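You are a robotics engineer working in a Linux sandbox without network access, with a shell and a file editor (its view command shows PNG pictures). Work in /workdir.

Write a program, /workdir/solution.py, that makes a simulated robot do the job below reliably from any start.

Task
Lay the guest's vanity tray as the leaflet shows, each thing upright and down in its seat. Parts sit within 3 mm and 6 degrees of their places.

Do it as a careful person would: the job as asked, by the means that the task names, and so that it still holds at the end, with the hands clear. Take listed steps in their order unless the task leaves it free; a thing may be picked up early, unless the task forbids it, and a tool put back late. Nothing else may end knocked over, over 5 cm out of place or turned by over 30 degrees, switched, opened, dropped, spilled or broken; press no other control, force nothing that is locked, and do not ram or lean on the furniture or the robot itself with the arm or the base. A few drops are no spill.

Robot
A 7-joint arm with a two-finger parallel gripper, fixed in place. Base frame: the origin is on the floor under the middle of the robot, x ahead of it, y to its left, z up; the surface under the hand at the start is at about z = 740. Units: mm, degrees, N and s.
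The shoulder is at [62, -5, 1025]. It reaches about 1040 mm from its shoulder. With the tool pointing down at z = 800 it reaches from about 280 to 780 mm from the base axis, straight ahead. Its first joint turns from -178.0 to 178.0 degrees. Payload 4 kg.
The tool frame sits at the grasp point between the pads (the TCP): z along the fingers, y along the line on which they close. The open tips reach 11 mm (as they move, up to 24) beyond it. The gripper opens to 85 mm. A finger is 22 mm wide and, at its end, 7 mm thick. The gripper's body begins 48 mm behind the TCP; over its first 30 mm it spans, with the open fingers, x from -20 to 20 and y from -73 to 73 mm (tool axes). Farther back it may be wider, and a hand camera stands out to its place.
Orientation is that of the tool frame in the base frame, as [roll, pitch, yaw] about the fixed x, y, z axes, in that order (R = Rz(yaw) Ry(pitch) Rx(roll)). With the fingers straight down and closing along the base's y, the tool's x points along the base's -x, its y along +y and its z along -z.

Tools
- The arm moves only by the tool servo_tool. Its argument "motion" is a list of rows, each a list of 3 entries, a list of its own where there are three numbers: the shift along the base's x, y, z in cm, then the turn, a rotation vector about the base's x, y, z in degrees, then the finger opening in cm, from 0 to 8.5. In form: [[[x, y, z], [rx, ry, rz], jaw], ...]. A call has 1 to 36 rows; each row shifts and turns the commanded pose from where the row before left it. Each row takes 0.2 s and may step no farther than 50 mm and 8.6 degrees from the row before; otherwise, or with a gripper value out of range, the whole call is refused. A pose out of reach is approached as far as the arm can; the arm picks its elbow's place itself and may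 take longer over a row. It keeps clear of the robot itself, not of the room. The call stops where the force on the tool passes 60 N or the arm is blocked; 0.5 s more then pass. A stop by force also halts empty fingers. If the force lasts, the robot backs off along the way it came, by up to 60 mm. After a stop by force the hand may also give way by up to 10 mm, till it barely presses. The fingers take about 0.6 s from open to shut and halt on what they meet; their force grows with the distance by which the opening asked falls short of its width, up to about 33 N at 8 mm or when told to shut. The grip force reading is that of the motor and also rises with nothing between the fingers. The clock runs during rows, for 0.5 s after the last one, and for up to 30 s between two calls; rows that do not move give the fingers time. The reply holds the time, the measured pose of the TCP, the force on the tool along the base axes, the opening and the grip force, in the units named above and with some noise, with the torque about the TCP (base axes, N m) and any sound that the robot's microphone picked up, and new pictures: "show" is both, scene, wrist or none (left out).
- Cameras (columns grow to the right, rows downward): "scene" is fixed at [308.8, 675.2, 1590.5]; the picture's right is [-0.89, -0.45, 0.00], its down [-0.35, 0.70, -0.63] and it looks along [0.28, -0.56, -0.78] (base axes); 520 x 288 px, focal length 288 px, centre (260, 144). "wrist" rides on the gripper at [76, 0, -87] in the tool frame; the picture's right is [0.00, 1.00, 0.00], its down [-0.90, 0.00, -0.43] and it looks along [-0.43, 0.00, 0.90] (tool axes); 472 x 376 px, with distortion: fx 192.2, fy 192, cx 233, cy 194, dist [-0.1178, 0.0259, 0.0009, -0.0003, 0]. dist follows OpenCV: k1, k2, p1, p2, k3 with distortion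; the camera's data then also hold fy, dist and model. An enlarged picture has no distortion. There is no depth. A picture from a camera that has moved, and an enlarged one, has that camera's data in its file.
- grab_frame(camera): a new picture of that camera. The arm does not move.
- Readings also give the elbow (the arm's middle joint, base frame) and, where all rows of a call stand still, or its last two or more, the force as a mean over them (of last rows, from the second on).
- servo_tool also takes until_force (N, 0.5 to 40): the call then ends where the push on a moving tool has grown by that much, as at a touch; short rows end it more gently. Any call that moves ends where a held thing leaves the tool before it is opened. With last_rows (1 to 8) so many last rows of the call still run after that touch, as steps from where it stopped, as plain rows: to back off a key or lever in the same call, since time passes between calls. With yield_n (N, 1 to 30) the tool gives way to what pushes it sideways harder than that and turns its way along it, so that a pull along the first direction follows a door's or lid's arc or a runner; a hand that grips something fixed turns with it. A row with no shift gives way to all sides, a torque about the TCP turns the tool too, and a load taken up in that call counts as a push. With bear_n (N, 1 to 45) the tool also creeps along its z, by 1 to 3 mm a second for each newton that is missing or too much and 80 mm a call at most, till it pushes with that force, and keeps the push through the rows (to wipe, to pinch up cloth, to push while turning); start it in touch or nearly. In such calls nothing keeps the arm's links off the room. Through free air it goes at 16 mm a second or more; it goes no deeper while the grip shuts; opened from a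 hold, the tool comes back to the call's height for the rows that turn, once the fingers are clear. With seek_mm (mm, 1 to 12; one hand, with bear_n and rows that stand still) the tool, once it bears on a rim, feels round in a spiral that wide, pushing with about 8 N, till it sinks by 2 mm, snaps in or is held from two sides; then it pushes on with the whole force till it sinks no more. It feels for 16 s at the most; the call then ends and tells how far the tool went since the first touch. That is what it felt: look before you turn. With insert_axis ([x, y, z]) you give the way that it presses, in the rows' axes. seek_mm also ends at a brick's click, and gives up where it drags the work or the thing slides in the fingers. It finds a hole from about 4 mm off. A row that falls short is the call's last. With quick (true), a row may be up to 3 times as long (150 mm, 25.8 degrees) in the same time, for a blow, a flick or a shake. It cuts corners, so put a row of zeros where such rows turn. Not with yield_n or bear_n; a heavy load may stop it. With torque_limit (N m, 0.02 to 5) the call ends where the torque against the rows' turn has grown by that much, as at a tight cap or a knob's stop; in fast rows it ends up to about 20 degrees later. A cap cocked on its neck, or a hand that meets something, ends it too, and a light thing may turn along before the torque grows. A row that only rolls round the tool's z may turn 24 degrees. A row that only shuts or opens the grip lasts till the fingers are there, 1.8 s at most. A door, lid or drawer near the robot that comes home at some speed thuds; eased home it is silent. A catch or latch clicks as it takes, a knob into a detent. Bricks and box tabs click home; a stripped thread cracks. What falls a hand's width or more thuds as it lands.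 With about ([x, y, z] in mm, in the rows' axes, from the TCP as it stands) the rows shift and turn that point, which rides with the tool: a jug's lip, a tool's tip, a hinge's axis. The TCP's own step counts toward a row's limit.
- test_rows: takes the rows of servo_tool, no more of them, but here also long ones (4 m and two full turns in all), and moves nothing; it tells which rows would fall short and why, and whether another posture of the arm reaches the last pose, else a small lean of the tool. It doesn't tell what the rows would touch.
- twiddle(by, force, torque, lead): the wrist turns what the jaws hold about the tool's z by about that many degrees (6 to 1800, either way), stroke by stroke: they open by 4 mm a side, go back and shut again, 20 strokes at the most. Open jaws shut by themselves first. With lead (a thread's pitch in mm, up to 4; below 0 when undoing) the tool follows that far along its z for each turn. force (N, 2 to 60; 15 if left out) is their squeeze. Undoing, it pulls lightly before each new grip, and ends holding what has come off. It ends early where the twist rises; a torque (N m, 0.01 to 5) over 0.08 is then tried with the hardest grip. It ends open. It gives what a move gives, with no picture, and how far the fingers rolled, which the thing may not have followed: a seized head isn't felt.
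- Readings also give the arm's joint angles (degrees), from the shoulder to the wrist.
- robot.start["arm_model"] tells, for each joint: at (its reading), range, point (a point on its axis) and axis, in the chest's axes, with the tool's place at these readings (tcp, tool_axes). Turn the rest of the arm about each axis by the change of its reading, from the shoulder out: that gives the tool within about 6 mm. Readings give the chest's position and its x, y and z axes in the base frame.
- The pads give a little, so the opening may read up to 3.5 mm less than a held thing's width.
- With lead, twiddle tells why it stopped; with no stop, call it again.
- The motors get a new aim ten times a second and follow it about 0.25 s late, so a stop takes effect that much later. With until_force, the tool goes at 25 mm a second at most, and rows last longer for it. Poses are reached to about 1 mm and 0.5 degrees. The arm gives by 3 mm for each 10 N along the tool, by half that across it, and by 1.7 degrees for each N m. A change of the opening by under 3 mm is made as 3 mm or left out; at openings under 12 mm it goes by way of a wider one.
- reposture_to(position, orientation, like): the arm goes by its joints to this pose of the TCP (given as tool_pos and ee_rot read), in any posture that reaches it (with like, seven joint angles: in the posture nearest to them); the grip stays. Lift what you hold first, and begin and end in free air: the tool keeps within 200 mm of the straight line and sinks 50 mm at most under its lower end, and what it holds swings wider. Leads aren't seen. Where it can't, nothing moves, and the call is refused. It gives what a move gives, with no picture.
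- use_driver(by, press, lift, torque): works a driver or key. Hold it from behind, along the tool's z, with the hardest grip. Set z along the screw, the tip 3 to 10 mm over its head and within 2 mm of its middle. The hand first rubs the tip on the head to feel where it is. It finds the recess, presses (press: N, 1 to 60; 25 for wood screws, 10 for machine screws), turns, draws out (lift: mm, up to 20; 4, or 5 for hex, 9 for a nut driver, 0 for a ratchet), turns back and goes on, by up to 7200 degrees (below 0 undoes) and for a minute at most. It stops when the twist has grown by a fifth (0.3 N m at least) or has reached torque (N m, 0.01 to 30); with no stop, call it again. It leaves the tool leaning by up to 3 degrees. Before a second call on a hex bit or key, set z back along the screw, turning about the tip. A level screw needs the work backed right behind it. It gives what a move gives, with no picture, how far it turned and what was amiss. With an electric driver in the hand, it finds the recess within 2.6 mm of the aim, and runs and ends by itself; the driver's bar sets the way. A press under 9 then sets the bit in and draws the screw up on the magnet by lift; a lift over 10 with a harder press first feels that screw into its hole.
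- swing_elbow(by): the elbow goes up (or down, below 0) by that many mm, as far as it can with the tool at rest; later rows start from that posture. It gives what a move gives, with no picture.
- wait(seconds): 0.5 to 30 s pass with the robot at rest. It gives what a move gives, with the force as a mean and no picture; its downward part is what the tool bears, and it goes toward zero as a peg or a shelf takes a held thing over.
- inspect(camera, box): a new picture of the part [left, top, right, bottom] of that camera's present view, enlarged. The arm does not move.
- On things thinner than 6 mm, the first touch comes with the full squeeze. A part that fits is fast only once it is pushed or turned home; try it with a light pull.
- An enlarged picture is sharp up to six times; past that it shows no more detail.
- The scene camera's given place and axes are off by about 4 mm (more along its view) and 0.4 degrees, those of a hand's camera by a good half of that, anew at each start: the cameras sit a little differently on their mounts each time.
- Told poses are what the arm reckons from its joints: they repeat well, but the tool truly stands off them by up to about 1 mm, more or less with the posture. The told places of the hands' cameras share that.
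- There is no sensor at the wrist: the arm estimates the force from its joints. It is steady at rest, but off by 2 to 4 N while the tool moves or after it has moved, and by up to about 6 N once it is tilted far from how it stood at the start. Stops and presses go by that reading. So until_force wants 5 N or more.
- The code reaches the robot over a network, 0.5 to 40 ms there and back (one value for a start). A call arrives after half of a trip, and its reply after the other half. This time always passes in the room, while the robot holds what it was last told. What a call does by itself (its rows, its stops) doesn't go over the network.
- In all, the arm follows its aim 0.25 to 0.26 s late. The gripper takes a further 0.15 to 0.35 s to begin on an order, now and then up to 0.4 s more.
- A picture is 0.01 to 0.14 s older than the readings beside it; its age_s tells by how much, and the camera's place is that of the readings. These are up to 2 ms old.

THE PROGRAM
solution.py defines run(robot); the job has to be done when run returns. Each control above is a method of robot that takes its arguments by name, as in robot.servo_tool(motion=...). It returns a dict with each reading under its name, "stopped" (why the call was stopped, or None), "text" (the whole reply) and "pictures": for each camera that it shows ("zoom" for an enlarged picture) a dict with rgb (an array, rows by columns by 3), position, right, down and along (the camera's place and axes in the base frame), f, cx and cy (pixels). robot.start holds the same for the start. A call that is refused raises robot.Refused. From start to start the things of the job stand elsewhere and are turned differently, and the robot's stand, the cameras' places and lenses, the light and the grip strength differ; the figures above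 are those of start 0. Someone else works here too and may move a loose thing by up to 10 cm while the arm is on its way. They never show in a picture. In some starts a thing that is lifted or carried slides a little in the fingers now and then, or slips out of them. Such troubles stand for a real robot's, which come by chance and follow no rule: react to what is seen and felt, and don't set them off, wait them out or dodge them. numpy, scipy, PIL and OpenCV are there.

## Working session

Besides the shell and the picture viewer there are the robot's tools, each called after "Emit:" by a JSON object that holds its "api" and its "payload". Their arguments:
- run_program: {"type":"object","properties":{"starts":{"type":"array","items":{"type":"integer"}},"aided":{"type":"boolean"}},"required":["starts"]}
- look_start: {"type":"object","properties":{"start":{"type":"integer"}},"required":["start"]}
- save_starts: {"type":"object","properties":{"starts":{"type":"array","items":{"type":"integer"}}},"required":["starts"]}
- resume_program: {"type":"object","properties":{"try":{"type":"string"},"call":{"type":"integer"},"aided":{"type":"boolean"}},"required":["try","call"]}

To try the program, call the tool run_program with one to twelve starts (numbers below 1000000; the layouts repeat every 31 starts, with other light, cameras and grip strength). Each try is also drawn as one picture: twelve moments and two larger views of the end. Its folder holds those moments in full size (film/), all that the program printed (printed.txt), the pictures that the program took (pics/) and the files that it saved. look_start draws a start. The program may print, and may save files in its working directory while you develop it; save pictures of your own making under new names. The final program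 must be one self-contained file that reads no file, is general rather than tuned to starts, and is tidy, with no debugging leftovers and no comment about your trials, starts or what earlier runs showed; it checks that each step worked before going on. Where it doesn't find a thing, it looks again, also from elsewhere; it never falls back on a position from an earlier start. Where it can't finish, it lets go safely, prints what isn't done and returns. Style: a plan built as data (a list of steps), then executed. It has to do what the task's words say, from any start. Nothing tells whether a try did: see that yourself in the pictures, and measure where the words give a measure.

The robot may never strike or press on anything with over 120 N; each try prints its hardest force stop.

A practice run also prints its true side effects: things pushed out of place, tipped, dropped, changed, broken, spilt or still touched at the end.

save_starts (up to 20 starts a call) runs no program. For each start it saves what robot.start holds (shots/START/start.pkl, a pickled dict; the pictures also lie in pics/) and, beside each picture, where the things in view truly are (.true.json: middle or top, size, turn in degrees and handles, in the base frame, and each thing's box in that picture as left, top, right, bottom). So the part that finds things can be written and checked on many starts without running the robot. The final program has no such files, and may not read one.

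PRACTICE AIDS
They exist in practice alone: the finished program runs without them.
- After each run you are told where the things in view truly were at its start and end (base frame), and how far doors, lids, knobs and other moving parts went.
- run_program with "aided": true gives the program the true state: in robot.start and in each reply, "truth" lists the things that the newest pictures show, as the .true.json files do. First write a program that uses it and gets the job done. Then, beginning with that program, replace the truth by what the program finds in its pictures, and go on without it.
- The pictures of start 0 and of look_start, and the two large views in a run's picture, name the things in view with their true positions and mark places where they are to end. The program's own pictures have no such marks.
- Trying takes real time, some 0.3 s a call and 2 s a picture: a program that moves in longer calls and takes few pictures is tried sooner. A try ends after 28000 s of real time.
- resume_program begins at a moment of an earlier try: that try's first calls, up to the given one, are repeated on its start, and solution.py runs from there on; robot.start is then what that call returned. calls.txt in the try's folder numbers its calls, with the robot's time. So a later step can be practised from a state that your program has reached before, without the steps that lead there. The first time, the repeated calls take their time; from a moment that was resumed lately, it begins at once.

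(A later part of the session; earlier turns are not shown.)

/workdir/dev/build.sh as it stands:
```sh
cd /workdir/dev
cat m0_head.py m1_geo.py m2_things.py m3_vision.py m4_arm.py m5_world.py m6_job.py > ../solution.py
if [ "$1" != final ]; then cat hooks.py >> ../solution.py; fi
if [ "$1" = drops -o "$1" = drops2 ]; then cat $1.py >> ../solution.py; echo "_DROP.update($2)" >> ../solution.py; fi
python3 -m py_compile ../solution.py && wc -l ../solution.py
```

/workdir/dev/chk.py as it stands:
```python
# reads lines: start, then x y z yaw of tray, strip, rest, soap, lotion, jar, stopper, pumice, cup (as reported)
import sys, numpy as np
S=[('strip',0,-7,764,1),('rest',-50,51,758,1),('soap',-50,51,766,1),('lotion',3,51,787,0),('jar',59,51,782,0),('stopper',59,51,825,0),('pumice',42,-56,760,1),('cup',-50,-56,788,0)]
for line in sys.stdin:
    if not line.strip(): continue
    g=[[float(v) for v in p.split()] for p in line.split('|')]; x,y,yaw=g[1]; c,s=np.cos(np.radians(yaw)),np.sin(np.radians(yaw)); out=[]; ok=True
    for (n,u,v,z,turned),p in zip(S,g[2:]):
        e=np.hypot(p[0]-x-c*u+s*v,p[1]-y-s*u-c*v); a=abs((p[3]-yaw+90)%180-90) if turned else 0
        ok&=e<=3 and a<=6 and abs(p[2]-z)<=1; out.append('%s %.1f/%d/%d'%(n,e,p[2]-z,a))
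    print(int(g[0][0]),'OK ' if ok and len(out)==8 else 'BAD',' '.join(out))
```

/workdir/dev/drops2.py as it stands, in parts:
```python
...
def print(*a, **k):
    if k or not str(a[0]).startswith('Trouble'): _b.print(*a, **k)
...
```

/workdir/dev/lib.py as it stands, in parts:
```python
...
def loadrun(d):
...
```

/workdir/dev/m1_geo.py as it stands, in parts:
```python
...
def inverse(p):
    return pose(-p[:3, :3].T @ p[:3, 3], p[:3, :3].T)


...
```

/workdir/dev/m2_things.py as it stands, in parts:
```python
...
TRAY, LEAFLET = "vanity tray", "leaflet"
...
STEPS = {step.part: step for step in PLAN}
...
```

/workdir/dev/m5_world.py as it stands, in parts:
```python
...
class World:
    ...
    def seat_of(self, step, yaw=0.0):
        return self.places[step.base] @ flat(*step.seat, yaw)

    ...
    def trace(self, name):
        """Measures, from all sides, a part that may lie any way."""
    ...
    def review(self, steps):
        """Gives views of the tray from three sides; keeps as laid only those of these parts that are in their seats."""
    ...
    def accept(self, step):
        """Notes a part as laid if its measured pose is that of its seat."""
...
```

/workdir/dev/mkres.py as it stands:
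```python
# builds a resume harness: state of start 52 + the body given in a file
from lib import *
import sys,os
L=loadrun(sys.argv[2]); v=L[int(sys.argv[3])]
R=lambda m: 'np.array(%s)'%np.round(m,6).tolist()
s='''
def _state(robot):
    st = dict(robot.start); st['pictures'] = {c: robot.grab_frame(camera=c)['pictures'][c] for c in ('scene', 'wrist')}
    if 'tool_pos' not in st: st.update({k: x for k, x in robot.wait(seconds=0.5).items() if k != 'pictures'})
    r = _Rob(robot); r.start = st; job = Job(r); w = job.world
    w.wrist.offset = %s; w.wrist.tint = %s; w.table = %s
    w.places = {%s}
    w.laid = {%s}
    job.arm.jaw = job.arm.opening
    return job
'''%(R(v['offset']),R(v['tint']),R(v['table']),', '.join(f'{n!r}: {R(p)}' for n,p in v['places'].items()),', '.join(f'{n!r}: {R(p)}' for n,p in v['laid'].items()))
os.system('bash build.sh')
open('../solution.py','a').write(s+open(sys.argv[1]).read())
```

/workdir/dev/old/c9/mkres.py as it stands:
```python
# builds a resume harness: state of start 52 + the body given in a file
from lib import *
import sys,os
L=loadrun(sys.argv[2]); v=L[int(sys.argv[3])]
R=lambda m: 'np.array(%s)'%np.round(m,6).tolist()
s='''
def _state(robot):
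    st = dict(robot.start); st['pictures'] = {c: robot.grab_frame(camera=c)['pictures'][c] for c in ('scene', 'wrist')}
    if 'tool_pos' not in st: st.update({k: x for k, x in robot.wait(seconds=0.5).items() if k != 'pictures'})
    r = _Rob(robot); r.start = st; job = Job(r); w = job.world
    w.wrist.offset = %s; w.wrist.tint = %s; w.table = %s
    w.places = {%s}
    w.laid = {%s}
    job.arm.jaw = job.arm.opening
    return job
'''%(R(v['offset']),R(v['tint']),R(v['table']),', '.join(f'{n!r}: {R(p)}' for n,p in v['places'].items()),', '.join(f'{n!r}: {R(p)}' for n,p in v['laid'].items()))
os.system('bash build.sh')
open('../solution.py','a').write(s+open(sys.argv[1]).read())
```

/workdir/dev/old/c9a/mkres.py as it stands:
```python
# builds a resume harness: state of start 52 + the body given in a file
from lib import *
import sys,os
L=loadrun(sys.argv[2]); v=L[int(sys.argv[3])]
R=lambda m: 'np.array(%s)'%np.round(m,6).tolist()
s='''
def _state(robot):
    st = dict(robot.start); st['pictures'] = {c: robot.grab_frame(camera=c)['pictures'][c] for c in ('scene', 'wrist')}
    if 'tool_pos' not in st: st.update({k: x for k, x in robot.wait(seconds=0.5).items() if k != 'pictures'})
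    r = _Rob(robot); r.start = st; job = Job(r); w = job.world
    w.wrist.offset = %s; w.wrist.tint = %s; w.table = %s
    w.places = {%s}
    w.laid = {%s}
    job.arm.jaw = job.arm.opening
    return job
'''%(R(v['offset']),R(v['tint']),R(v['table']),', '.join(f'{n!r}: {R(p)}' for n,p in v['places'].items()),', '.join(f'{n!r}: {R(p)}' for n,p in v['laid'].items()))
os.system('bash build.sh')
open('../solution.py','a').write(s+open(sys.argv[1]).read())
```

Emit:
{"api": "run_program", "payload": {"starts": [191,192,193,194,195,196,197,198,199,200,201,202]}}

```text
start 191: the program ran to its end; ended at 441 s after 247 calls; force stops 0; side effects: none; picture: runs/065_start191/film.png
truly, at the start (base frame, mm): vanity tray middle [605.0, 103.0, 751.0], turned -74.0 degrees; divider strip middle [573.0, 298.0, 762.0], turned 178.0 degrees; soap rest middle [517.0, 390.0, 756.0], turned -92.0 degrees; guest soap middle [637.0, 386.0, 760.0], turned -92.0 degrees; lotion miniature middle [569.0, -168.0, 785.0], turned -79.0 degrees; cotton jar middle [671.0, -244.0, 780.0], turned -79.0 degrees; jar stopper middle [583.0, -262.0, 759.0], turned -79.0 degrees; pumice stone middle [503.0, -219.0, 758.0], turned -79.0 degrees; rinsing cup middle [653.0, -152.0, 786.0], turned -79.0 degrees; jar parts tray middle [588.0, -213.0, 746.0], turned -79.0 degrees
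truly, at the end (base frame, mm): vanity tray middle [606.0, 103.0, 751.0], turned -74.0 degrees; divider strip middle [600.0, 101.0, 764.0], turned 106.0 degrees; soap rest middle [642.0, 166.0, 758.0], turned -74.0 degrees; guest soap middle [641.0, 165.0, 766.0], turned -72.0 degrees; lotion miniature middle [657.0, 114.0, 787.0], turned -48.0 degrees; cotton jar middle [672.0, 60.0, 782.0], turned -78.0 degrees; jar stopper middle [672.0, 60.0, 825.0], turned -49.0 degrees; pumice stone middle [563.0, 48.0, 760.0], turned 105.0 degrees; rinsing cup middle [539.0, 136.0, 788.0], turned -48.0 degrees; jar parts tray middle [588.0, -213.0, 746.0], turned -79.0 degrees; soap parts tray middle [575.0, 353.0, 748.0], turned -92.0 degrees
The tray is laid.

start 192: the program ran to its end; ended at 333 s after 199 calls; force stops 0; side effects: none; picture: runs/065_start192/film.png
truly, at the start (base frame, mm): vanity tray middle [591.0, 73.0, 751.0], turned -73.0 degrees; divider strip middle [561.0, 288.0, 762.0], turned -173.0 degrees; soap rest middle [490.0, 369.0, 756.0], turned -83.0 degrees; guest soap middle [609.0, 385.0, 760.0], turned -83.0 degrees; lotion miniature middle [592.0, -165.0, 785.0], turned -101.0 degrees; cotton jar middle [659.0, -273.0, 780.0], turned -101.0 degrees; jar stopper middle [570.0, -256.0, 759.0], turned -101.0 degrees; pumice stone middle [512.0, -188.0, 758.0], turned -101.0 degrees; rinsing cup middle [676.0, -181.0, 786.0], turned -101.0 degrees; jar parts tray middle [594.0, -213.0, 746.0], turned -101.0 degrees; vanity tray leaflet middle [931.0, -24.0, 873.0], turned -109.0 degrees
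truly, at the end (base frame, mm): vanity tray middle [592.0, 73.0, 751.0], turned -73.0 degrees; divider strip middle [586.0, 72.0, 764.0], turned 106.0 degrees; soap rest middle [627.0, 136.0, 758.0], turned -73.0 degrees; guest soap middle [626.0, 136.0, 766.0], turned -73.0 degrees; lotion miniature middle [643.0, 85.0, 787.0], turned -62.0 degrees; cotton jar middle [659.0, 30.0, 782.0], turned -83.0 degrees; jar stopper middle [659.0, 30.0, 825.0], turned -69.0 degrees; pumice stone middle [551.0, 17.0, 760.0], turned -73.0 degrees; rinsing cup middle [525.0, 104.0, 788.0], turned -69.0 degrees; soap parts tray middle [554.0, 342.0, 748.0], turned -83.0 degrees; jar parts tray middle [594.0, -213.0, 746.0], turned -101.0 degrees
The tray is laid.

start 193: the program ran to its end; ended at 340 s after 199 calls; force stops 0; side effects: none; picture: runs/065_start193/film.png
truly, at the start (base frame, mm): vanity tray middle [585.0, 190.0, 751.0], turned -92.0 degrees; divider strip middle [588.0, 374.0, 762.0], turned -177.0 degrees; soap rest middle [524.0, 460.0, 756.0], turned -87.0 degrees; guest soap middle [644.0, 466.0, 760.0], turned -87.0 degrees; lotion miniature middle [593.0, -29.0, 785.0], turned -87.0 degrees; cotton jar middle [684.0, -117.0, 780.0], turned -87.0 degrees; jar stopper middle [594.0, -123.0, 759.0], turned -87.0 degrees; pumice stone middle [521.0, -70.0, 758.0], turned -87.0 degrees; rinsing cup middle [678.0, -24.0, 786.0], turned -87.0 degrees; soap parts tray middle [586.0, 428.0, 748.0], turned -87.0 degrees
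truly, at the end (base frame, mm): vanity tray middle [586.0, 190.0, 751.0], turned -92.0 degrees; divider strip middle [579.0, 189.0, 764.0], turned -92.0 degrees; soap rest middle [639.0, 237.0, 758.0], turned -92.0 degrees; guest soap middle [640.0, 237.0, 766.0], turned -92.0 degrees; lotion miniature middle [637.0, 184.0, 787.0], turned -88.0 degrees; cotton jar middle [635.0, 129.0, 782.0], turned -13.0 degrees; jar stopper middle [636.0, 129.0, 825.0], turned -59.0 degrees; pumice stone middle [528.0, 151.0, 760.0], turned 88.0 degrees; rinsing cup middle [532.0, 243.0, 788.0], turned -58.0 degrees; soap parts tray middle [586.0, 428.0, 748.0], turned -87.0 degrees; jar parts tray middle [606.0, -75.0, 746.0], turned -87.0 degrees
The tray is laid.

start 194: the program ran to its end; ended at 348 s after 202 calls; force stops 0; side effects: none; picture: runs/065_start194/film.png
truly, at the start (base frame, mm): vanity tray middle [561.0, 165.0, 751.0], turned -97.0 degrees; divider strip middle [472.0, 384.0, 762.0], turned 161.0 degrees; soap rest middle [444.0, 489.0, 756.0], turned -109.0 degrees; guest soap middle [557.0, 450.0, 760.0], turned -109.0 degrees; lotion miniature middle [528.0, -84.0, 785.0], turned -70.0 degrees; cotton jar middle [639.0, -144.0, 780.0], turned -70.0 degrees; jar stopper middle [555.0, -174.0, 759.0], turned -70.0 degrees; pumice stone middle [470.0, -144.0, 758.0], turned -70.0 degrees; rinsing cup middle [608.0, -56.0, 786.0], turned -70.0 degrees; jar parts tray middle [553.0, -125.0, 746.0], turned -70.0 degrees
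truly, at the end (base frame, mm): vanity tray middle [562.0, 166.0, 751.0], turned -97.0 degrees; divider strip middle [555.0, 166.0, 764.0], turned -97.0 degrees; soap rest middle [619.0, 209.0, 758.0], turned -97.0 degrees; guest soap middle [619.0, 209.0, 766.0], turned -97.0 degrees; lotion miniature middle [613.0, 156.0, 787.0], turned -17.0 degrees; cotton jar middle [607.0, 101.0, 782.0], turned -17.0 degrees; jar stopper middle [607.0, 102.0, 825.0], turned -48.0 degrees; pumice stone middle [502.0, 131.0, 760.0], turned 83.0 degrees; rinsing cup middle [513.0, 222.0, 788.0], turned -47.0 degrees; jar parts tray middle [553.0, -125.0, 746.0], turned -70.0 degrees; soap parts tray middle [489.0, 436.0, 748.0], turned -109.0 degrees
The tray is laid.

start 195: the program ran to its end; ended at 362 s after 216 calls; force stops 0; side effects: none; picture: runs/065_start195/film.png
truly, at the start (base frame, mm): vanity tray middle [608.0, 221.0, 751.0], turned -99.0 degrees; divider strip middle [578.0, 463.0, 762.0], turned -174.0 degrees; soap rest middle [509.0, 547.0, 756.0], turned -84.0 degrees; guest soap middle [629.0, 559.0, 760.0], turned -84.0 degrees; lotion miniature middle [611.0, -5.0, 785.0], turned -106.0 degrees; cotton jar middle [668.0, -118.0, 780.0], turned -106.0 degrees; jar stopper middle [581.0, -94.0, 759.0], turned -106.0 degrees; pumice stone middle [529.0, -21.0, 758.0], turned -106.0 degrees; rinsing cup middle [693.0, -28.0, 786.0], turned -106.0 degrees; jar parts tray middle [608.0, -53.0, 746.0], turned -106.0 degrees
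truly, at the end (base frame, mm): vanity tray middle [608.0, 221.0, 751.0], turned -99.0 degrees; divider strip middle [601.0, 222.0, 764.0], turned -99.0 degrees; soap rest middle [667.0, 263.0, 758.0], turned -99.0 degrees; guest soap middle [666.0, 263.0, 766.0], turned -99.0 degrees; lotion miniature middle [658.0, 212.0, 787.0], turned -69.0 degrees; cotton jar middle [650.0, 156.0, 782.0], turned -99.0 degrees; jar stopper middle [651.0, 156.0, 825.0], turned -69.0 degrees; pumice stone middle [547.0, 189.0, 760.0], turned -98.0 degrees; rinsing cup middle [561.0, 280.0, 788.0], turned -69.0 degrees; jar parts tray middle [608.0, -53.0, 746.0], turned -106.0 degrees; soap parts tray middle [573.0, 517.0, 748.0], turned -84.0 degrees
The tray is laid.

start 196: the program ran to its end; ended at 343 s after 199 calls; force stops 0; side effects: none; picture: runs/065_start196/film.png
truly, at the start (base frame, mm): vanity tray middle [610.0, 130.0, 751.0], turned -92.0 degrees; divider strip middle [568.0, 333.0, 762.0], turned 171.0 degrees; soap rest middle [524.0, 432.0, 756.0], turned -99.0 degrees; guest soap middle [642.0, 412.0, 760.0], turned -99.0 degrees; lotion miniature middle [585.0, -92.0, 785.0], turned -99.0 degrees; cotton jar middle [654.0, -198.0, 780.0], turned -99.0 degrees; jar stopper middle [566.0, -184.0, 759.0], turned -99.0 degrees; pumice stone middle [505.0, -116.0, 758.0], turned -99.0 degrees; rinsing cup middle [669.0, -105.0, 786.0], turned -99.0 degrees; jar parts tray middle [588.0, -140.0, 746.0], turned -99.0 degrees
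truly, at the end (base frame, mm): vanity tray middle [612.0, 130.0, 751.0], turned -92.0 degrees; divider strip middle [605.0, 130.0, 764.0], turned -92.0 degrees; soap rest middle [665.0, 178.0, 758.0], turned -92.0 degrees; guest soap middle [665.0, 178.0, 766.0], turned -93.0 degrees; lotion miniature middle [664.0, 126.0, 787.0], turned -86.0 degrees; cotton jar middle [662.0, 70.0, 782.0], turned 4.0 degrees; jar stopper middle [663.0, 70.0, 825.0], turned -70.0 degrees; pumice stone middle [555.0, 90.0, 760.0], turned 89.0 degrees; rinsing cup middle [559.0, 182.0, 788.0], turned -71.0 degrees; jar parts tray middle [588.0, -140.0, 746.0], turned -99.0 degrees; soap parts tray middle [577.0, 387.0, 748.0], turned -99.0 degrees
The tray is laid.

start 197: the program ran to its end; ended at 353 s after 205 calls; force stops 0; side effects: none; picture: runs/065_start197/film.png
truly, at the start (base frame, mm): vanity tray middle [662.0, 14.0, 751.0], turned -94.0 degrees; divider strip middle [679.0, 263.0, 762.0], turned -154.0 degrees; soap rest middle [586.0, 318.0, 756.0], turned -64.0 degrees; guest soap middle [693.0, 371.0, 760.0], turned -64.0 degrees; lotion miniature middle [626.0, -179.0, 785.0], turned -88.0 degrees; cotton jar middle [715.0, -269.0, 780.0], turned -88.0 degrees; jar stopper middle [625.0, -273.0, 759.0], turned -88.0 degrees; pumice stone middle [553.0, -219.0, 758.0], turned -88.0 degrees; rinsing cup middle [711.0, -175.0, 786.0], turned -88.0 degrees; soap parts tray middle [655.0, 313.0, 748.0], turned -64.0 degrees
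truly, at the end (base frame, mm): vanity tray middle [663.0, 14.0, 751.0], turned -93.0 degrees; divider strip middle [656.0, 15.0, 764.0], turned -93.0 degrees; soap rest middle [717.0, 61.0, 758.0], turned -94.0 degrees; guest soap middle [717.0, 61.0, 766.0], turned -94.0 degrees; lotion miniature middle [715.0, 9.0, 787.0], turned -77.0 degrees; cotton jar middle [711.0, -47.0, 782.0], turned -2.0 degrees; jar stopper middle [712.0, -47.0, 825.0], turned -62.0 degrees; pumice stone middle [605.0, -24.0, 760.0], turned 87.0 degrees; rinsing cup middle [611.0, 68.0, 788.0], turned -62.0 degrees; jar parts tray middle [638.0, -225.0, 746.0], turned -88.0 degrees; soap parts tray middle [655.0, 313.0, 748.0], turned -64.0 degrees
The tray is laid.

start 198: the program ran to its end; ended at 343 s after 202 calls; force stops 0; side effects: none; picture: runs/065_start198/film.png
truly, at the start (base frame, mm): vanity tray middle [543.0, 135.0, 751.0], turned -88.0 degrees; divider strip middle [498.0, 335.0, 762.0], turned -169.0 degrees; soap rest middle [422.0, 411.0, 756.0], turned -79.0 degrees; guest soap middle [540.0, 435.0, 760.0], turned -79.0 degrees; lotion miniature middle [541.0, -86.0, 785.0], turned -86.0 degrees; cotton jar middle [633.0, -174.0, 780.0], turned -86.0 degrees; jar stopper middle [543.0, -180.0, 759.0], turned -86.0 degrees; pumice stone middle [469.0, -128.0, 758.0], turned -86.0 degrees; rinsing cup middle [626.0, -80.0, 786.0], turned -86.0 degrees; jar parts tray middle [555.0, -132.0, 746.0], turned -86.0 degrees
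truly, at the end (base frame, mm): vanity tray middle [544.0, 135.0, 751.0], turned -88.0 degrees; divider strip middle [537.0, 134.0, 764.0], turned -88.0 degrees; soap rest middle [594.0, 187.0, 758.0], turned -88.0 degrees; guest soap middle [594.0, 187.0, 766.0], turned -88.0 degrees; lotion miniature middle [596.0, 134.0, 787.0], turned -69.0 degrees; cotton jar middle [597.0, 78.0, 782.0], turned 5.0 degrees; jar stopper middle [598.0, 78.0, 825.0], turned -69.0 degrees; pumice stone middle [489.0, 92.0, 760.0], turned 92.0 degrees; rinsing cup middle [486.0, 182.0, 788.0], turned -54.0 degrees; jar parts tray middle [555.0, -132.0, 746.0], turned -86.0 degrees; soap parts tray middle [488.0, 388.0, 748.0], turned -79.0 degrees; vanity tray leaflet middle [885.0, 191.0, 873.0], turned -73.0 degrees
The tray is laid.

start 199: the program ran to its end; ended at 355 s after 206 calls; force stops 0; side effects: none; picture: runs/065_start199/film.png
truly, at the start (base frame, mm): vanity tray middle [718.0, 125.0, 751.0], turned -89.0 degrees; divider strip middle [640.0, 317.0, 762.0], turned -176.0 degrees; soap rest middle [573.0, 402.0, 756.0], turned -86.0 degrees; guest soap middle [693.0, 412.0, 760.0], turned -86.0 degrees; lotion miniature middle [698.0, -87.0, 785.0], turned -75.0 degrees; cotton jar middle [804.0, -156.0, 780.0], turned -75.0 degrees; jar stopper middle [717.0, -179.0, 759.0], turned -75.0 degrees; pumice stone middle [635.0, -143.0, 758.0], turned -75.0 degrees; rinsing cup middle [780.0, -65.0, 786.0], turned -75.0 degrees; jar parts tray middle [720.0, -130.0, 746.0], turned -75.0 degrees
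truly, at the end (base frame, mm): vanity tray middle [720.0, 125.0, 751.0], turned -89.0 degrees; divider strip middle [712.0, 125.0, 764.0], turned -89.0 degrees; soap rest middle [769.0, 177.0, 758.0], turned -88.0 degrees; guest soap middle [771.0, 177.0, 766.0], turned -89.0 degrees; lotion miniature middle [772.0, 124.0, 787.0], turned -44.0 degrees; cotton jar middle [773.0, 67.0, 782.0], turned 2.0 degrees; jar stopper middle [773.0, 67.0, 825.0], turned -59.0 degrees; pumice stone middle [664.0, 83.0, 760.0], turned 91.0 degrees; rinsing cup middle [663.0, 174.0, 788.0], turned -58.0 degrees; soap parts tray middle [636.0, 372.0, 748.0], turned -86.0 degrees; jar parts tray middle [720.0, -130.0, 746.0], turned -75.0 degrees
The tray is laid.

start 200: the program ran to its end; ended at 341 s after 204 calls; force stops 0; side effects: none; picture: runs/065_start200/film.png
truly, at the start (base frame, mm): vanity tray middle [587.0, 120.0, 751.0], turned -94.0 degrees; divider strip middle [551.0, 305.0, 762.0], turned 179.0 degrees; soap rest middle [493.0, 395.0, 756.0], turned -91.0 degrees; guest soap middle [613.0, 394.0, 760.0], turned -91.0 degrees; lotion miniature middle [610.0, -104.0, 785.0], turned -80.0 degrees; cotton jar middle [709.0, -183.0, 780.0], turned -80.0 degrees; jar stopper middle [621.0, -198.0, 759.0], turned -80.0 degrees; pumice stone middle [542.0, -153.0, 758.0], turned -80.0 degrees; rinsing cup middle [694.0, -90.0, 786.0], turned -80.0 degrees; jar parts tray middle [627.0, -149.0, 746.0], turned -80.0 degrees
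truly, at the end (base frame, mm): vanity tray middle [588.0, 120.0, 751.0], turned -94.0 degrees; divider strip middle [581.0, 120.0, 764.0], turned -93.0 degrees; soap rest middle [642.0, 167.0, 758.0], turned -94.0 degrees; guest soap middle [642.0, 167.0, 766.0], turned -94.0 degrees; lotion miniature middle [639.0, 115.0, 787.0], turned -70.0 degrees; cotton jar middle [636.0, 59.0, 782.0], turned -9.0 degrees; jar stopper middle [636.0, 58.0, 825.0], turned -54.0 degrees; pumice stone middle [529.0, 83.0, 760.0], turned 86.0 degrees; rinsing cup middle [534.0, 174.0, 788.0], turned -39.0 degrees; soap parts tray middle [552.0, 359.0, 748.0], turned -91.0 degrees; jar parts tray middle [627.0, -149.0, 746.0], turned -80.0 degrees
The tray is laid.

start 201: the program ran to its end; ended at 379 s after 219 calls; force stops 0; side effects: none; picture: runs/065_start201/film.png
truly, at the start (base frame, mm): vanity tray middle [695.0, 97.0, 751.0], turned -74.0 degrees; divider strip middle [645.0, 339.0, 762.0], turned 161.0 degrees; soap rest middle [618.0, 444.0, 756.0], turned -109.0 degrees; guest soap middle [731.0, 405.0, 760.0], turned -109.0 degrees; lotion miniature middle [690.0, -137.0, 785.0], turned -81.0 degrees; cotton jar middle [789.0, -217.0, 780.0], turned -81.0 degrees; jar stopper middle [700.0, -231.0, 759.0], turned -81.0 degrees; pumice stone middle [622.0, -186.0, 758.0], turned -81.0 degrees; rinsing cup middle [774.0, -124.0, 786.0], turned -81.0 degrees; jar parts tray middle [707.0, -182.0, 746.0], turned -81.0 degrees
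truly, at the end (base frame, mm): vanity tray middle [697.0, 97.0, 751.0], turned -74.0 degrees; divider strip middle [690.0, 95.0, 764.0], turned 106.0 degrees; soap rest middle [731.0, 159.0, 758.0], turned -74.0 degrees; guest soap middle [731.0, 159.0, 766.0], turned -74.0 degrees; lotion miniature middle [747.0, 108.0, 787.0], turned -51.0 degrees; cotton jar middle [763.0, 55.0, 782.0], turned -80.0 degrees; jar stopper middle [763.0, 55.0, 825.0], turned -65.0 degrees; pumice stone middle [655.0, 41.0, 760.0], turned -74.0 degrees; rinsing cup middle [629.0, 130.0, 788.0], turned -50.0 degrees; soap parts tray middle [663.0, 392.0, 748.0], turned -109.0 degrees
The tray is laid.

start 202: the program ran to its end; ended at 365 s after 214 calls; force stops 0; side effects: none; picture: runs/065_start202/film.png
truly, at the start (base frame, mm): vanity tray middle [636.0, 104.0, 751.0], turned -90.0 degrees; divider strip middle [587.0, 319.0, 762.0], turned 158.0 degrees; soap rest middle [565.0, 425.0, 756.0], turned -112.0 degrees; guest soap middle [676.0, 380.0, 760.0], turned -112.0 degrees; lotion miniature middle [674.0, -170.0, 785.0], turned -94.0 degrees; cotton jar middle [752.0, -269.0, 780.0], turned -94.0 degrees; jar stopper middle [663.0, -264.0, 759.0], turned -94.0 degrees; pumice stone middle [596.0, -202.0, 758.0], turned -94.0 degrees; rinsing cup middle [758.0, -176.0, 786.0], turned -94.0 degrees; soap parts tray middle [608.0, 370.0, 748.0], turned -112.0 degrees
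truly, at the end (base frame, mm): vanity tray middle [638.0, 104.0, 751.0], turned -90.0 degrees; divider strip middle [631.0, 105.0, 764.0], turned -90.0 degrees; soap rest middle [689.0, 155.0, 758.0], turned -90.0 degrees; guest soap middle [689.0, 154.0, 766.0], turned -90.0 degrees; lotion miniature middle [690.0, 101.0, 787.0], turned -78.0 degrees; cotton jar middle [690.0, 46.0, 782.0], turned -3.0 degrees; jar stopper middle [690.0, 46.0, 825.0], turned -64.0 degrees; pumice stone middle [582.0, 62.0, 760.0], turned 90.0 degrees; rinsing cup middle [581.0, 155.0, 788.0], turned -63.0 degrees; soap parts tray middle [608.0, 370.0, 748.0], turned -112.0 degrees; jar parts tray middle [681.0, -218.0, 746.0], turned -94.0 degrees
The tray is laid.
```

```bash
cd /workdir/dev; python3 chk.py <<'E'
191|606 103 -74|600 101 764 106|642 166 758 -74|641 165 766 -72|657 114 787|672 60 782|672 60 825|563 48 760 105|539 136 788
192|592 73 -73|586 72 764 106|627 136 758 -73|626 136 766 -73|643 85 787|659 30 782|659 30 825|551 17 760 -73|525 104 788
193|586 190 -92|579 189 764 -92|639 237 758 -92|640 237 766 -92|637 184 787|635 129 782|636 129 825|528 151 760 88|532 243 788
194|562 166 -97|555 166 764 -97|619 209 758 -97|619 209 766 -97|613 156 787|607 101 782|607 102 825|502 131 760 83|513 222 788
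195|608 221 -99|601 222 764 -99|667 263 758 -99|666 263 766 -99|658 212 787|650 156 782|651 156 825|547 189 760 -98|561 280 788
196|612 130 -92|605 130 764 -92|665 178 758 -92|665 178 766 -93|664 126 787|662 70 782|663 70 825|555 90 760 89|559 182 788
197|663 14 -93|656 15 764 -93|717 61 758 -94|717 61 766 -94|715 9 787|711 -47 782|712 -47 825|605 -24 760 87|611 68 788
198|544 135 -88|537 134 764 -88|594 187 758 -88|594 187 766 -88|596 134 787|597 78 782|598 78 825|489 92 760 92|486 182 788
199|720 125 -89|712 125 764 -89|769 177 758 -88|771 177 766 -89|772 124 787|773 67 782|773 67 825|664 83 760 91|663 174 788
200|588 120 -94|581 120 764 -93|642 167 758 -94|642 167 766 -94|639 115 787|636 59 782|636 58 825|529 83 760 86|534 174 788
201|697 97 -74|690 95 764 106|731 159 758 -74|731 159 766 -74|747 108 787|763 55 782|763 55 825|655 41 760 -74|629 130 788
202|638 104 -90|631 105 764 -90|689 155 758 -90|689 154 766 -90|690 101 787|690 46 782|690 46 825|582 62 760 90|581 155 788
E
grep -c Trouble ../runs/065*/printed.txt; grep -h Trouble ../runs/065*/printed.txt
```

```text
191 OK  strip 0.7/0/0 rest 1.2/0/0 soap 0.3/0/2 lotion 1.2/0/0 jar 0.8/0/0 stopper 0.8/0/0 pumice 1.1/0/1 cup 0.7/0/0
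192 OK  strip 1.3/0/1 rest 0.9/0/0 soap 0.3/0/0 lotion 1.4/0/0 jar 1.8/0/0 stopper 1.8/0/0 pumice 0.6/0/0 cup 1.3/0/0
193 OK  strip 1.2/0/0 rest 1.2/0/0 soap 1.8/0/0 lotion 1.2/0/0 jar 0.3/0/0 stopper 1.1/0/0 pumice 1.2/0/0 cup 1.1/0/0
194 OK  strip 0.9/0/0 rest 0.5/0/0 soap 0.5/0/0 lotion 1.1/0/0 jar 1.6/0/0 stopper 1.8/0/0 pumice 0.7/0/0 cup 0.7/0/0
195 OK  strip 0.1/0/0 rest 1.0/0/0 soap 0.6/0/0 lotion 1.9/0/0 jar 1.5/0/0 stopper 2.2/0/0 pumice 1.1/0/1 cup 1.0/0/0
196 OK  strip 0.2/0/0 rest 0.3/0/0 soap 0.3/0/1 lotion 1.4/0/0 jar 1.3/0/0 stopper 2.2/0/0 pumice 0.4/0/1 cup 1.2/0/0
197 OK  strip 0.6/0/0 rest 0.5/0/1 soap 0.5/0/1 lotion 1.4/0/0 jar 0.6/0/0 stopper 1.3/0/0 pumice 1.0/0/0 cup 1.7/0/0
198 OK  strip 0.8/0/0 rest 0.8/0/0 soap 0.8/0/0 lotion 1.0/0/0 jar 0.2/0/0 stopper 1.0/0/0 pumice 1.1/0/0 cup 1.1/0/0
199 OK  strip 1.0/0/0 rest 1.6/0/1 soap 1.4/0/0 lotion 1.5/0/0 jar 1.0/0/0 stopper 1.0/0/0 pumice 1.2/0/0 cup 0.1/0/0
200 OK  strip 0.5/0/1 rest 0.8/0/0 soap 0.8/0/0 lotion 1.6/0/0 jar 1.9/0/0 stopper 1.3/0/0 pumice 1.0/0/0 cup 1.6/0/0
201 OK  strip 0.3/0/0 rest 1.2/0/0 soap 1.2/0/0 lotion 0.2/0/0 jar 1.0/0/0 stopper 1.0/0/0 pumice 0.3/0/0 cup 0.5/0/0
202 OK  strip 1.0/0/0 rest 1.0/0/0 soap 0.0/0/0 lotion 1.0/0/0 jar 1.4/0/0 stopper 1.4/0/0 pumice 0.0/0/0 cup 1.4/0/0
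../runs/065_start191/printed.txt:0
../runs/065_start192/printed.txt:0
../runs/065_start193/printed.txt:0
../runs/065_start194/printed.txt:0
../runs/065_start195/printed.txt:0
../runs/065_start196/printed.txt:0
../runs/065_start197/printed.txt:0
../runs/065_start198/printed.txt:0
../runs/065_start199/printed.txt:0
../runs/065_start200/printed.txt:0
../runs/065_start201/printed.txt:0
../runs/065_start202/printed.txt:0
```

View /workdir/runs/065_start191/film.png

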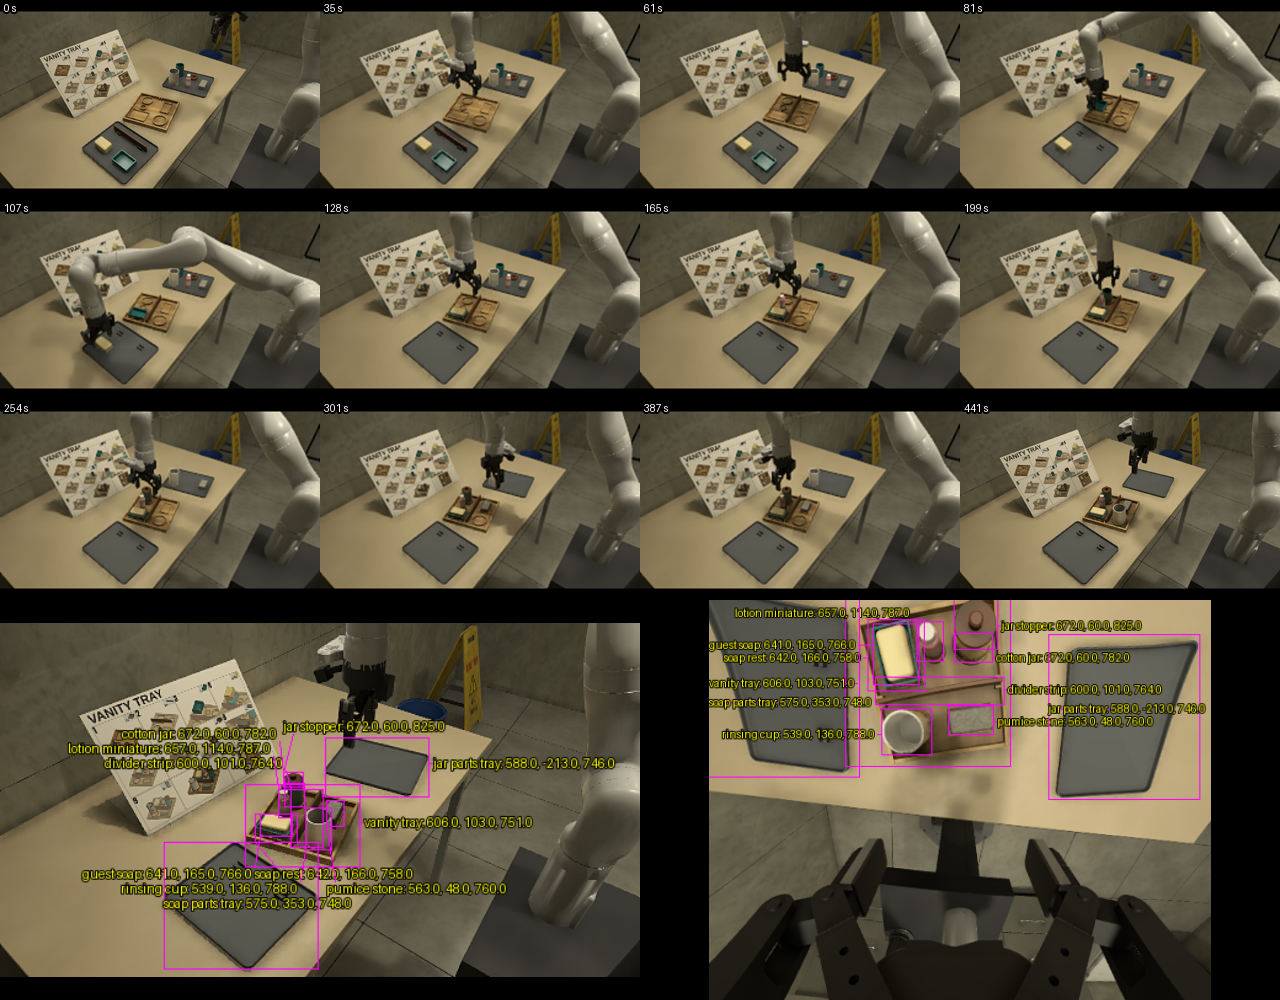

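```bash
cd /workdir/dev; bash build.sh
```

```text
2031 ../solution.py
```

Emit:
{"api": "run_program", "payload": {"starts": [191], "aided": true}}

```text
start 191: the program ran to its end; ended at 364 s after 216 calls; force stops 0; side effects: none; picture: runs/066_start191/film.png
truly, at the start (base frame, mm): vanity tray middle [605.0, 103.0, 751.0], turned -74.0 degrees; divider strip middle [573.0, 298.0, 762.0], turned 178.0 degrees; soap rest middle [517.0, 390.0, 756.0], turned -92.0 degrees; guest soap middle [637.0, 386.0, 760.0], turned -92.0 degrees; lotion miniature middle [569.0, -168.0, 785.0], turned -79.0 degrees; cotton jar middle [671.0, -244.0, 780.0], turned -79.0 degrees; jar stopper middle [583.0, -262.0, 759.0], turned -79.0 degrees; pumice stone middle [503.0, -219.0, 758.0], turned -79.0 degrees; rinsing cup middle [653.0, -152.0, 786.0], turned -79.0 degrees; jar parts tray middle [588.0, -213.0, 746.0], turned -79.0 degrees
truly, at the end (base frame, mm): vanity tray middle [606.0, 103.0, 751.0], turned -75.0 degrees; divider strip middle [599.0, 100.0, 764.0], turned 105.0 degrees; soap rest middle [641.0, 164.0, 758.0], turned -74.0 degrees; guest soap middle [642.0, 163.0, 766.0], turned -74.0 degrees; lotion miniature middle [656.0, 114.0, 787.0], turned -49.0 degrees; cotton jar middle [671.0, 59.0, 782.0], turned -79.0 degrees; jar stopper middle [672.0, 59.0, 825.0], turned -48.0 degrees; pumice stone middle [563.0, 47.0, 760.0], turned -75.0 degrees; rinsing cup middle [539.0, 136.0, 788.0], turned -49.0 degrees; jar parts tray middle [588.0, -213.0, 746.0], turned -79.0 degrees; soap parts tray middle [575.0, 353.0, 748.0], turned -92.0 degrees
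The tray is laid.
```

```bash
cd /workdir/dev; grep -n "NOTE\|MISHAP\|MOVED\|^lay\|^move_aside\|^trace\|SLID" ../runs/066_start191/dbg.txt | cut -c1-140 | tail -22
```

```text
58:lay divider strip
110:lay soap rest
165:lay guest soap
248:   NOTE centred 14 calls
249:lay lotion miniature
304:lay cotton jar
359:lay jar stopper
427:lay pumice stone
482:lay rinsing cup
```

```bash
cd /workdir/runs/065_start191; awk '$2>290{printf "%s:%d%s ", $1,$2,($4=="inspect"?"P":"")}' calls.txt; echo; ls pics | grep png | tail -32 | tr '\n' ' '; cat pics/$(ls pics | grep json | tail -1) | tr -d ' \n' | cut -c1-600
```

```text
170:290 171:290P 172:294 173:294P 174:297 175:297P 176:300 177:300P 178:324 179:324P 180:326 181:326P 182:328 183:329 184:331 185:333 186:334 187:337 188:338 189:339 190:341 191:346 192:346P 193:349 194:349P 195:352 196:353P 197:356 198:356P 199:361 200:361P 201:363 202:363P 203:365 204:366 205:368 206:373 207:373P 208:375 209:375P 210:378 211:379 212:380 213:382 214:383 215:383P 216:386 217:386P 218:389 219:389P 220:395 221:395P 222:396 223:396P 224:399 225:400 226:402 227:406 228:406P 229:409 230:409P 231:412 232:413 233:415 234:416 235:419 236:419P 237:423 238:423P 239:426 240:426P 241:428 242:428P 243:431 244:431P 245:434 246:434P 247:441 
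186_zoom.png 188_zoom.png 194_zoom.png 197_zoom.png 199_zoom.png 201_zoom.png 203_zoom.png 205_zoom.png 208_zoom.png 211_zoom.png 213_zoom.png 225_zoom.png 227_zoom.png 229_zoom.png 231_zoom.png 233_zoom.png 235_zoom.png 241_zoom.png 243_zoom.png 249_zoom.png 252_zoom.png 254_zoom.png 256_zoom.png 258_zoom.png 263_zoom.png 266_zoom.png 272_zoom.png 274_zoom.png 276_zoom.png 278_zoom.png 281_zoom.png 283_zoom.png {"position":[643.4,-4.6,991.8],"right":[-0.937,-0.3493,-0.0024],"down":[-0.3163,0.8453,0.4306],"along":[-0.1484,0.4042,-0.9026],"f":343.2,"cx":222.9,"cy":219.2,"age_s":0.087}
```

```bash
cd /workdir/runs/065_start191; python3 - <<'E'
import cv2,numpy as np
ims=[cv2.imread(f'pics/{n}_zoom.png') for n in (186,188,194,197,199,201,203,205)]
h=max(i.shape[0] for i in ims); w=max(i.shape[1] for i in ims); M=np.zeros((2*h,4*w,3),np.uint8)
for k,i in enumerate(ims): M[k//4*h:k//4*h+i.shape[0],k%4*w:k%4*w+i.shape[1]]=i
cv2.imwrite('/workdir/v/a.png',cv2.resize(M,None,fx=.85,fy=.85,interpolation=cv2.INTER_AREA))
E
sed -n 150,171p calls.txt | awk '{printf "%s:%d%s ", $1,$2,($4=="inspect"?"P":"")}'
```

```text
150:261P 151:263 152:263P 153:265 154:266 155:267 156:270 157:270P 158:273 159:273P 160:276 161:277 162:278 163:280 164:281 165:281P 166:284 167:284P 168:287 169:287P 170:290 171:290P 
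```

View /workdir/v/a.png

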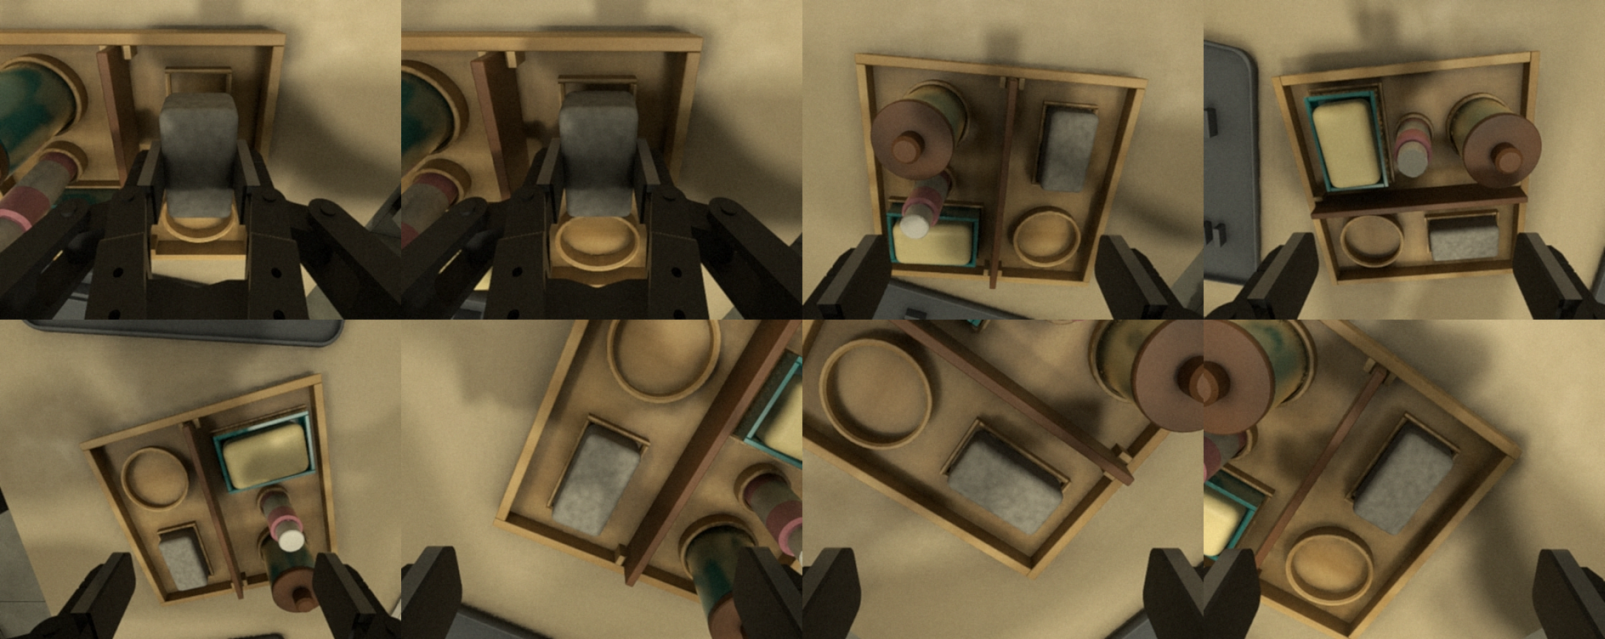

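```bash
cd /workdir/dev; grep -n " pic \|^review\|^lay" ../runs/066_start191/dbg.txt | awk -F: '$1>425 && $1<490' | cut -d: -f2 | tr '\n' ' '; cat > hrev.py <<'E'

def run(robot):
    try:
        job = _state(robot); world = job.world; step = STEPS['pumice stone']
        for k in range(3):
            world.places[step.part] = world.seat_of(step); world.laid[step.part] = inverse(world.places[TRAY]) @ world.places[step.part]
            world.review([step]); print(step.part in world.laid)
        world.trace(step.part); print(world.accept(step), _ps(world.places[step.part]), _ps(world.seat_of(step)))
        print(_ST['truth'][step.part], _ST['truth'][TRAY])
    finally:
        for v in _LOG:
            v['pic'] = dict(v['pic']); v['pic']['rgb'] = cv2.imencode('.png', v['pic']['rgb'])[1]
        _pk.dump(_LOG, open('log.pkl', 'wb'))
E
python3 - <<'E'
from lib import *
L=loadrun('066_start191')
print([(i,v['stack'],len(v['laid'])) for i,v in enumerate(L) if 55<i<68])
E
```

```text
lay pumice stone   #167 pic 51   #169 pic 52   #174 pic 53   #176 pic 54 review   #182 pic 55   #184 pic 56   #186 pic 57 lay rinsing cup   #188 pic 58 [(56, ['lay', 'review'], 7), (57, ['lay', 'review'], 7), (58, ['lay', 'approach'], 7), (59, ['lay', 'approach'], 7), (60, ['lay', 'put'], 7), (61, ['lay', 'put'], 7), (62, ['lay', 'put'], 7), (63, ['lay', 'review'], 8), (64, ['lay', 'review'], 8), (65, ['lay', 'review'], 8), (66, ['review'], 8), (67, ['review'], 8)]
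```

```bash
cd /workdir/dev; python3 mkres.py hrev.py 066_start191 57
```

```text
2031 ../solution.py
```

Emit:
{"api": "resume_program", "payload": {"try": "065_start191", "call": 163, "aided": true}}

```text
start 191: the program crashed; ended at 280 s after 3 calls; force stops 0; side effects: none; picture: runs/067_start191/film.png
truly, at the start (base frame, mm): vanity tray middle [605.0, 103.0, 751.0], turned -74.0 degrees; divider strip middle [573.0, 298.0, 762.0], turned 178.0 degrees; soap rest middle [517.0, 390.0, 756.0], turned -92.0 degrees; guest soap middle [637.0, 386.0, 760.0], turned -92.0 degrees; lotion miniature middle [569.0, -168.0, 785.0], turned -79.0 degrees; cotton jar middle [671.0, -244.0, 780.0], turned -79.0 degrees; jar stopper middle [583.0, -262.0, 759.0], turned -79.0 degrees; pumice stone middle [503.0, -219.0, 758.0], turned -79.0 degrees; rinsing cup middle [653.0, -152.0, 786.0], turned -79.0 degrees; jar parts tray middle [588.0, -213.0, 746.0], turned -79.0 degrees
truly, at the end (base frame, mm): vanity tray middle [606.0, 103.0, 751.0], turned -74.0 degrees; divider strip middle [600.0, 100.0, 764.0], turned 106.0 degrees; soap rest middle [642.0, 166.0, 758.0], turned -74.0 degrees; guest soap middle [641.0, 165.0, 766.0], turned -72.0 degrees; lotion miniature middle [657.0, 114.0, 787.0], turned -48.0 degrees; cotton jar middle [672.0, 60.0, 782.0], turned -78.0 degrees; jar stopper middle [672.0, 60.0, 825.0], turned -49.0 degrees; pumice stone middle [563.0, 47.0, 760.0], turned -74.0 degrees; rinsing cup middle [653.0, -152.0, 786.0], turned -79.0 degrees; jar parts tray middle [588.0, -213.0, 746.0], turned -79.0 degrees; soap parts tray middle [575.0, 353.0, 748.0], turned -92.0 degrees; vanity tray leaflet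 middle [949.0, 134.0, 873.0], turned -97.0 degrees
Traceback (most recent call last):
  File "solution.py", line 2048, in run
    world.review([step]); print(step.part in world.laid)
    ~~~~~~~~~~~~^^^^^^^^
  File "solution.py", line 2005, in g
    try: r = f(*a, **k)
             ~^^^^^^^^^
  File "solution.py", line 1272, in review
    pictures = self.views_of(TRAY, (-80, 0, 80), 25)
  File "solution.py", line 1127, in views_of
    self.arm.go(hand, within_mm=10)
    ~~~~~~~~~~~^^^^^^^^^^^^^^^^^^^^
  File "solution.py", line 923, in go
    if self.glide(goal, stride, **options) or self.force > 14:
       ~~~~~~~~~~^^^^^^^^^^^^^^^^^^^^^^^^^
  File "solution.py", line 915, in glide
    return self.send([at(share) for share in np.cumsum(paces) / sum(paces)], **options)
           ~~~~~~~~~^^^^^^^^^^^^^^^^^^^^^^^^^^^^^^^^^^^^^^^^^^^^^^^^^^^^^^^^^^^^^^^^^^^
  File "solution.py", line 881, in send
    stopped = self.read(self.robot.servo_tool(motion=rows[first:first + 36], **options))
                        ~~~~~~~~~~~~~~~~~~~~~^^^^^^^^^^^^^^^^^^^^^^^^^^^^^^^^^^^^^^^^^^
  File "solution.py", line 1971, in f
    r = getattr(s.r, k)(**kw); _ST['n'] += 1
Refused: 8.51 is not a number from 0 to 8.5
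```

```bash
cd /workdir/dev; grep "fit pumice\|NOTE" ../runs/067_start191/dbg.txt | head -22 | cut -c1-140; echo; grep "fit pumice" ../runs/067_start191/dbg.txt | tail -4 | cut -c1-140
```

```text
(no output)
```

```bash
cd /workdir/dev; sed -i 's/job.arm.jaw = job.arm.opening/job.arm.jaw = min(job.arm.opening, 85)/' mkres.py; python3 mkres.py hrev.py 066_start191 57
```

```text
2031 ../solution.py
```

Emit:
{"api": "resume_program", "payload": {"try": "065_start191", "call": 163, "aided": true}}

```text
start 191: the program ran to its end; ended at 317 s after 28 calls; force stops 0; side effects: none; picture: runs/068_start191/film.png
truly, at the start (base frame, mm): vanity tray middle [605.0, 103.0, 751.0], turned -74.0 degrees; divider strip middle [573.0, 298.0, 762.0], turned 178.0 degrees; soap rest middle [517.0, 390.0, 756.0], turned -92.0 degrees; guest soap middle [637.0, 386.0, 760.0], turned -92.0 degrees; lotion miniature middle [569.0, -168.0, 785.0], turned -79.0 degrees; cotton jar middle [671.0, -244.0, 780.0], turned -79.0 degrees; jar stopper middle [583.0, -262.0, 759.0], turned -79.0 degrees; pumice stone middle [503.0, -219.0, 758.0], turned -79.0 degrees; rinsing cup middle [653.0, -152.0, 786.0], turned -79.0 degrees; jar parts tray middle [588.0, -213.0, 746.0], turned -79.0 degrees
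truly, at the end (base frame, mm): vanity tray middle [606.0, 103.0, 751.0], turned -74.0 degrees; divider strip middle [600.0, 100.0, 764.0], turned 106.0 degrees; soap rest middle [642.0, 166.0, 758.0], turned -74.0 degrees; guest soap middle [641.0, 165.0, 766.0], turned -72.0 degrees; lotion miniature middle [657.0, 114.0, 787.0], turned -48.0 degrees; cotton jar middle [672.0, 60.0, 782.0], turned -78.0 degrees; jar stopper middle [672.0, 60.0, 825.0], turned -49.0 degrees; pumice stone middle [563.0, 47.0, 760.0], turned -74.0 degrees; rinsing cup middle [653.0, -152.0, 786.0], turned -79.0 degrees; jar parts tray middle [588.0, -213.0, 746.0], turned -79.0 degrees; soap parts tray middle [575.0, 353.0, 748.0], turned -92.0 degrees; vanity tray leaflet middle [949.0, 134.0, 873.0], turned -97.0 degrees
False
False
True
False [566.1, 47.3, 746.8] yaw 106.1 tilt 14.3 [562.6, 46.5, 746.0] yaw -74.4 tilt 0.0
{'name': 'pumice stone', 'centre': [563.0, 47.0, 760.0], 'size': [66.0, 36.0, 28.0], 'yaw': -74.0, 'tilt': 0, 'foot_top_z': [746.0, 774.0]} {'name': 'vanity tray', 'centre': [606.0, 103.0, 751.0], 'size': [204.0, 214.0, 22.0], 'yaw': -74.0, 'tilt': 0, 'foot_top_z': [740.0, 762.0]}
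```

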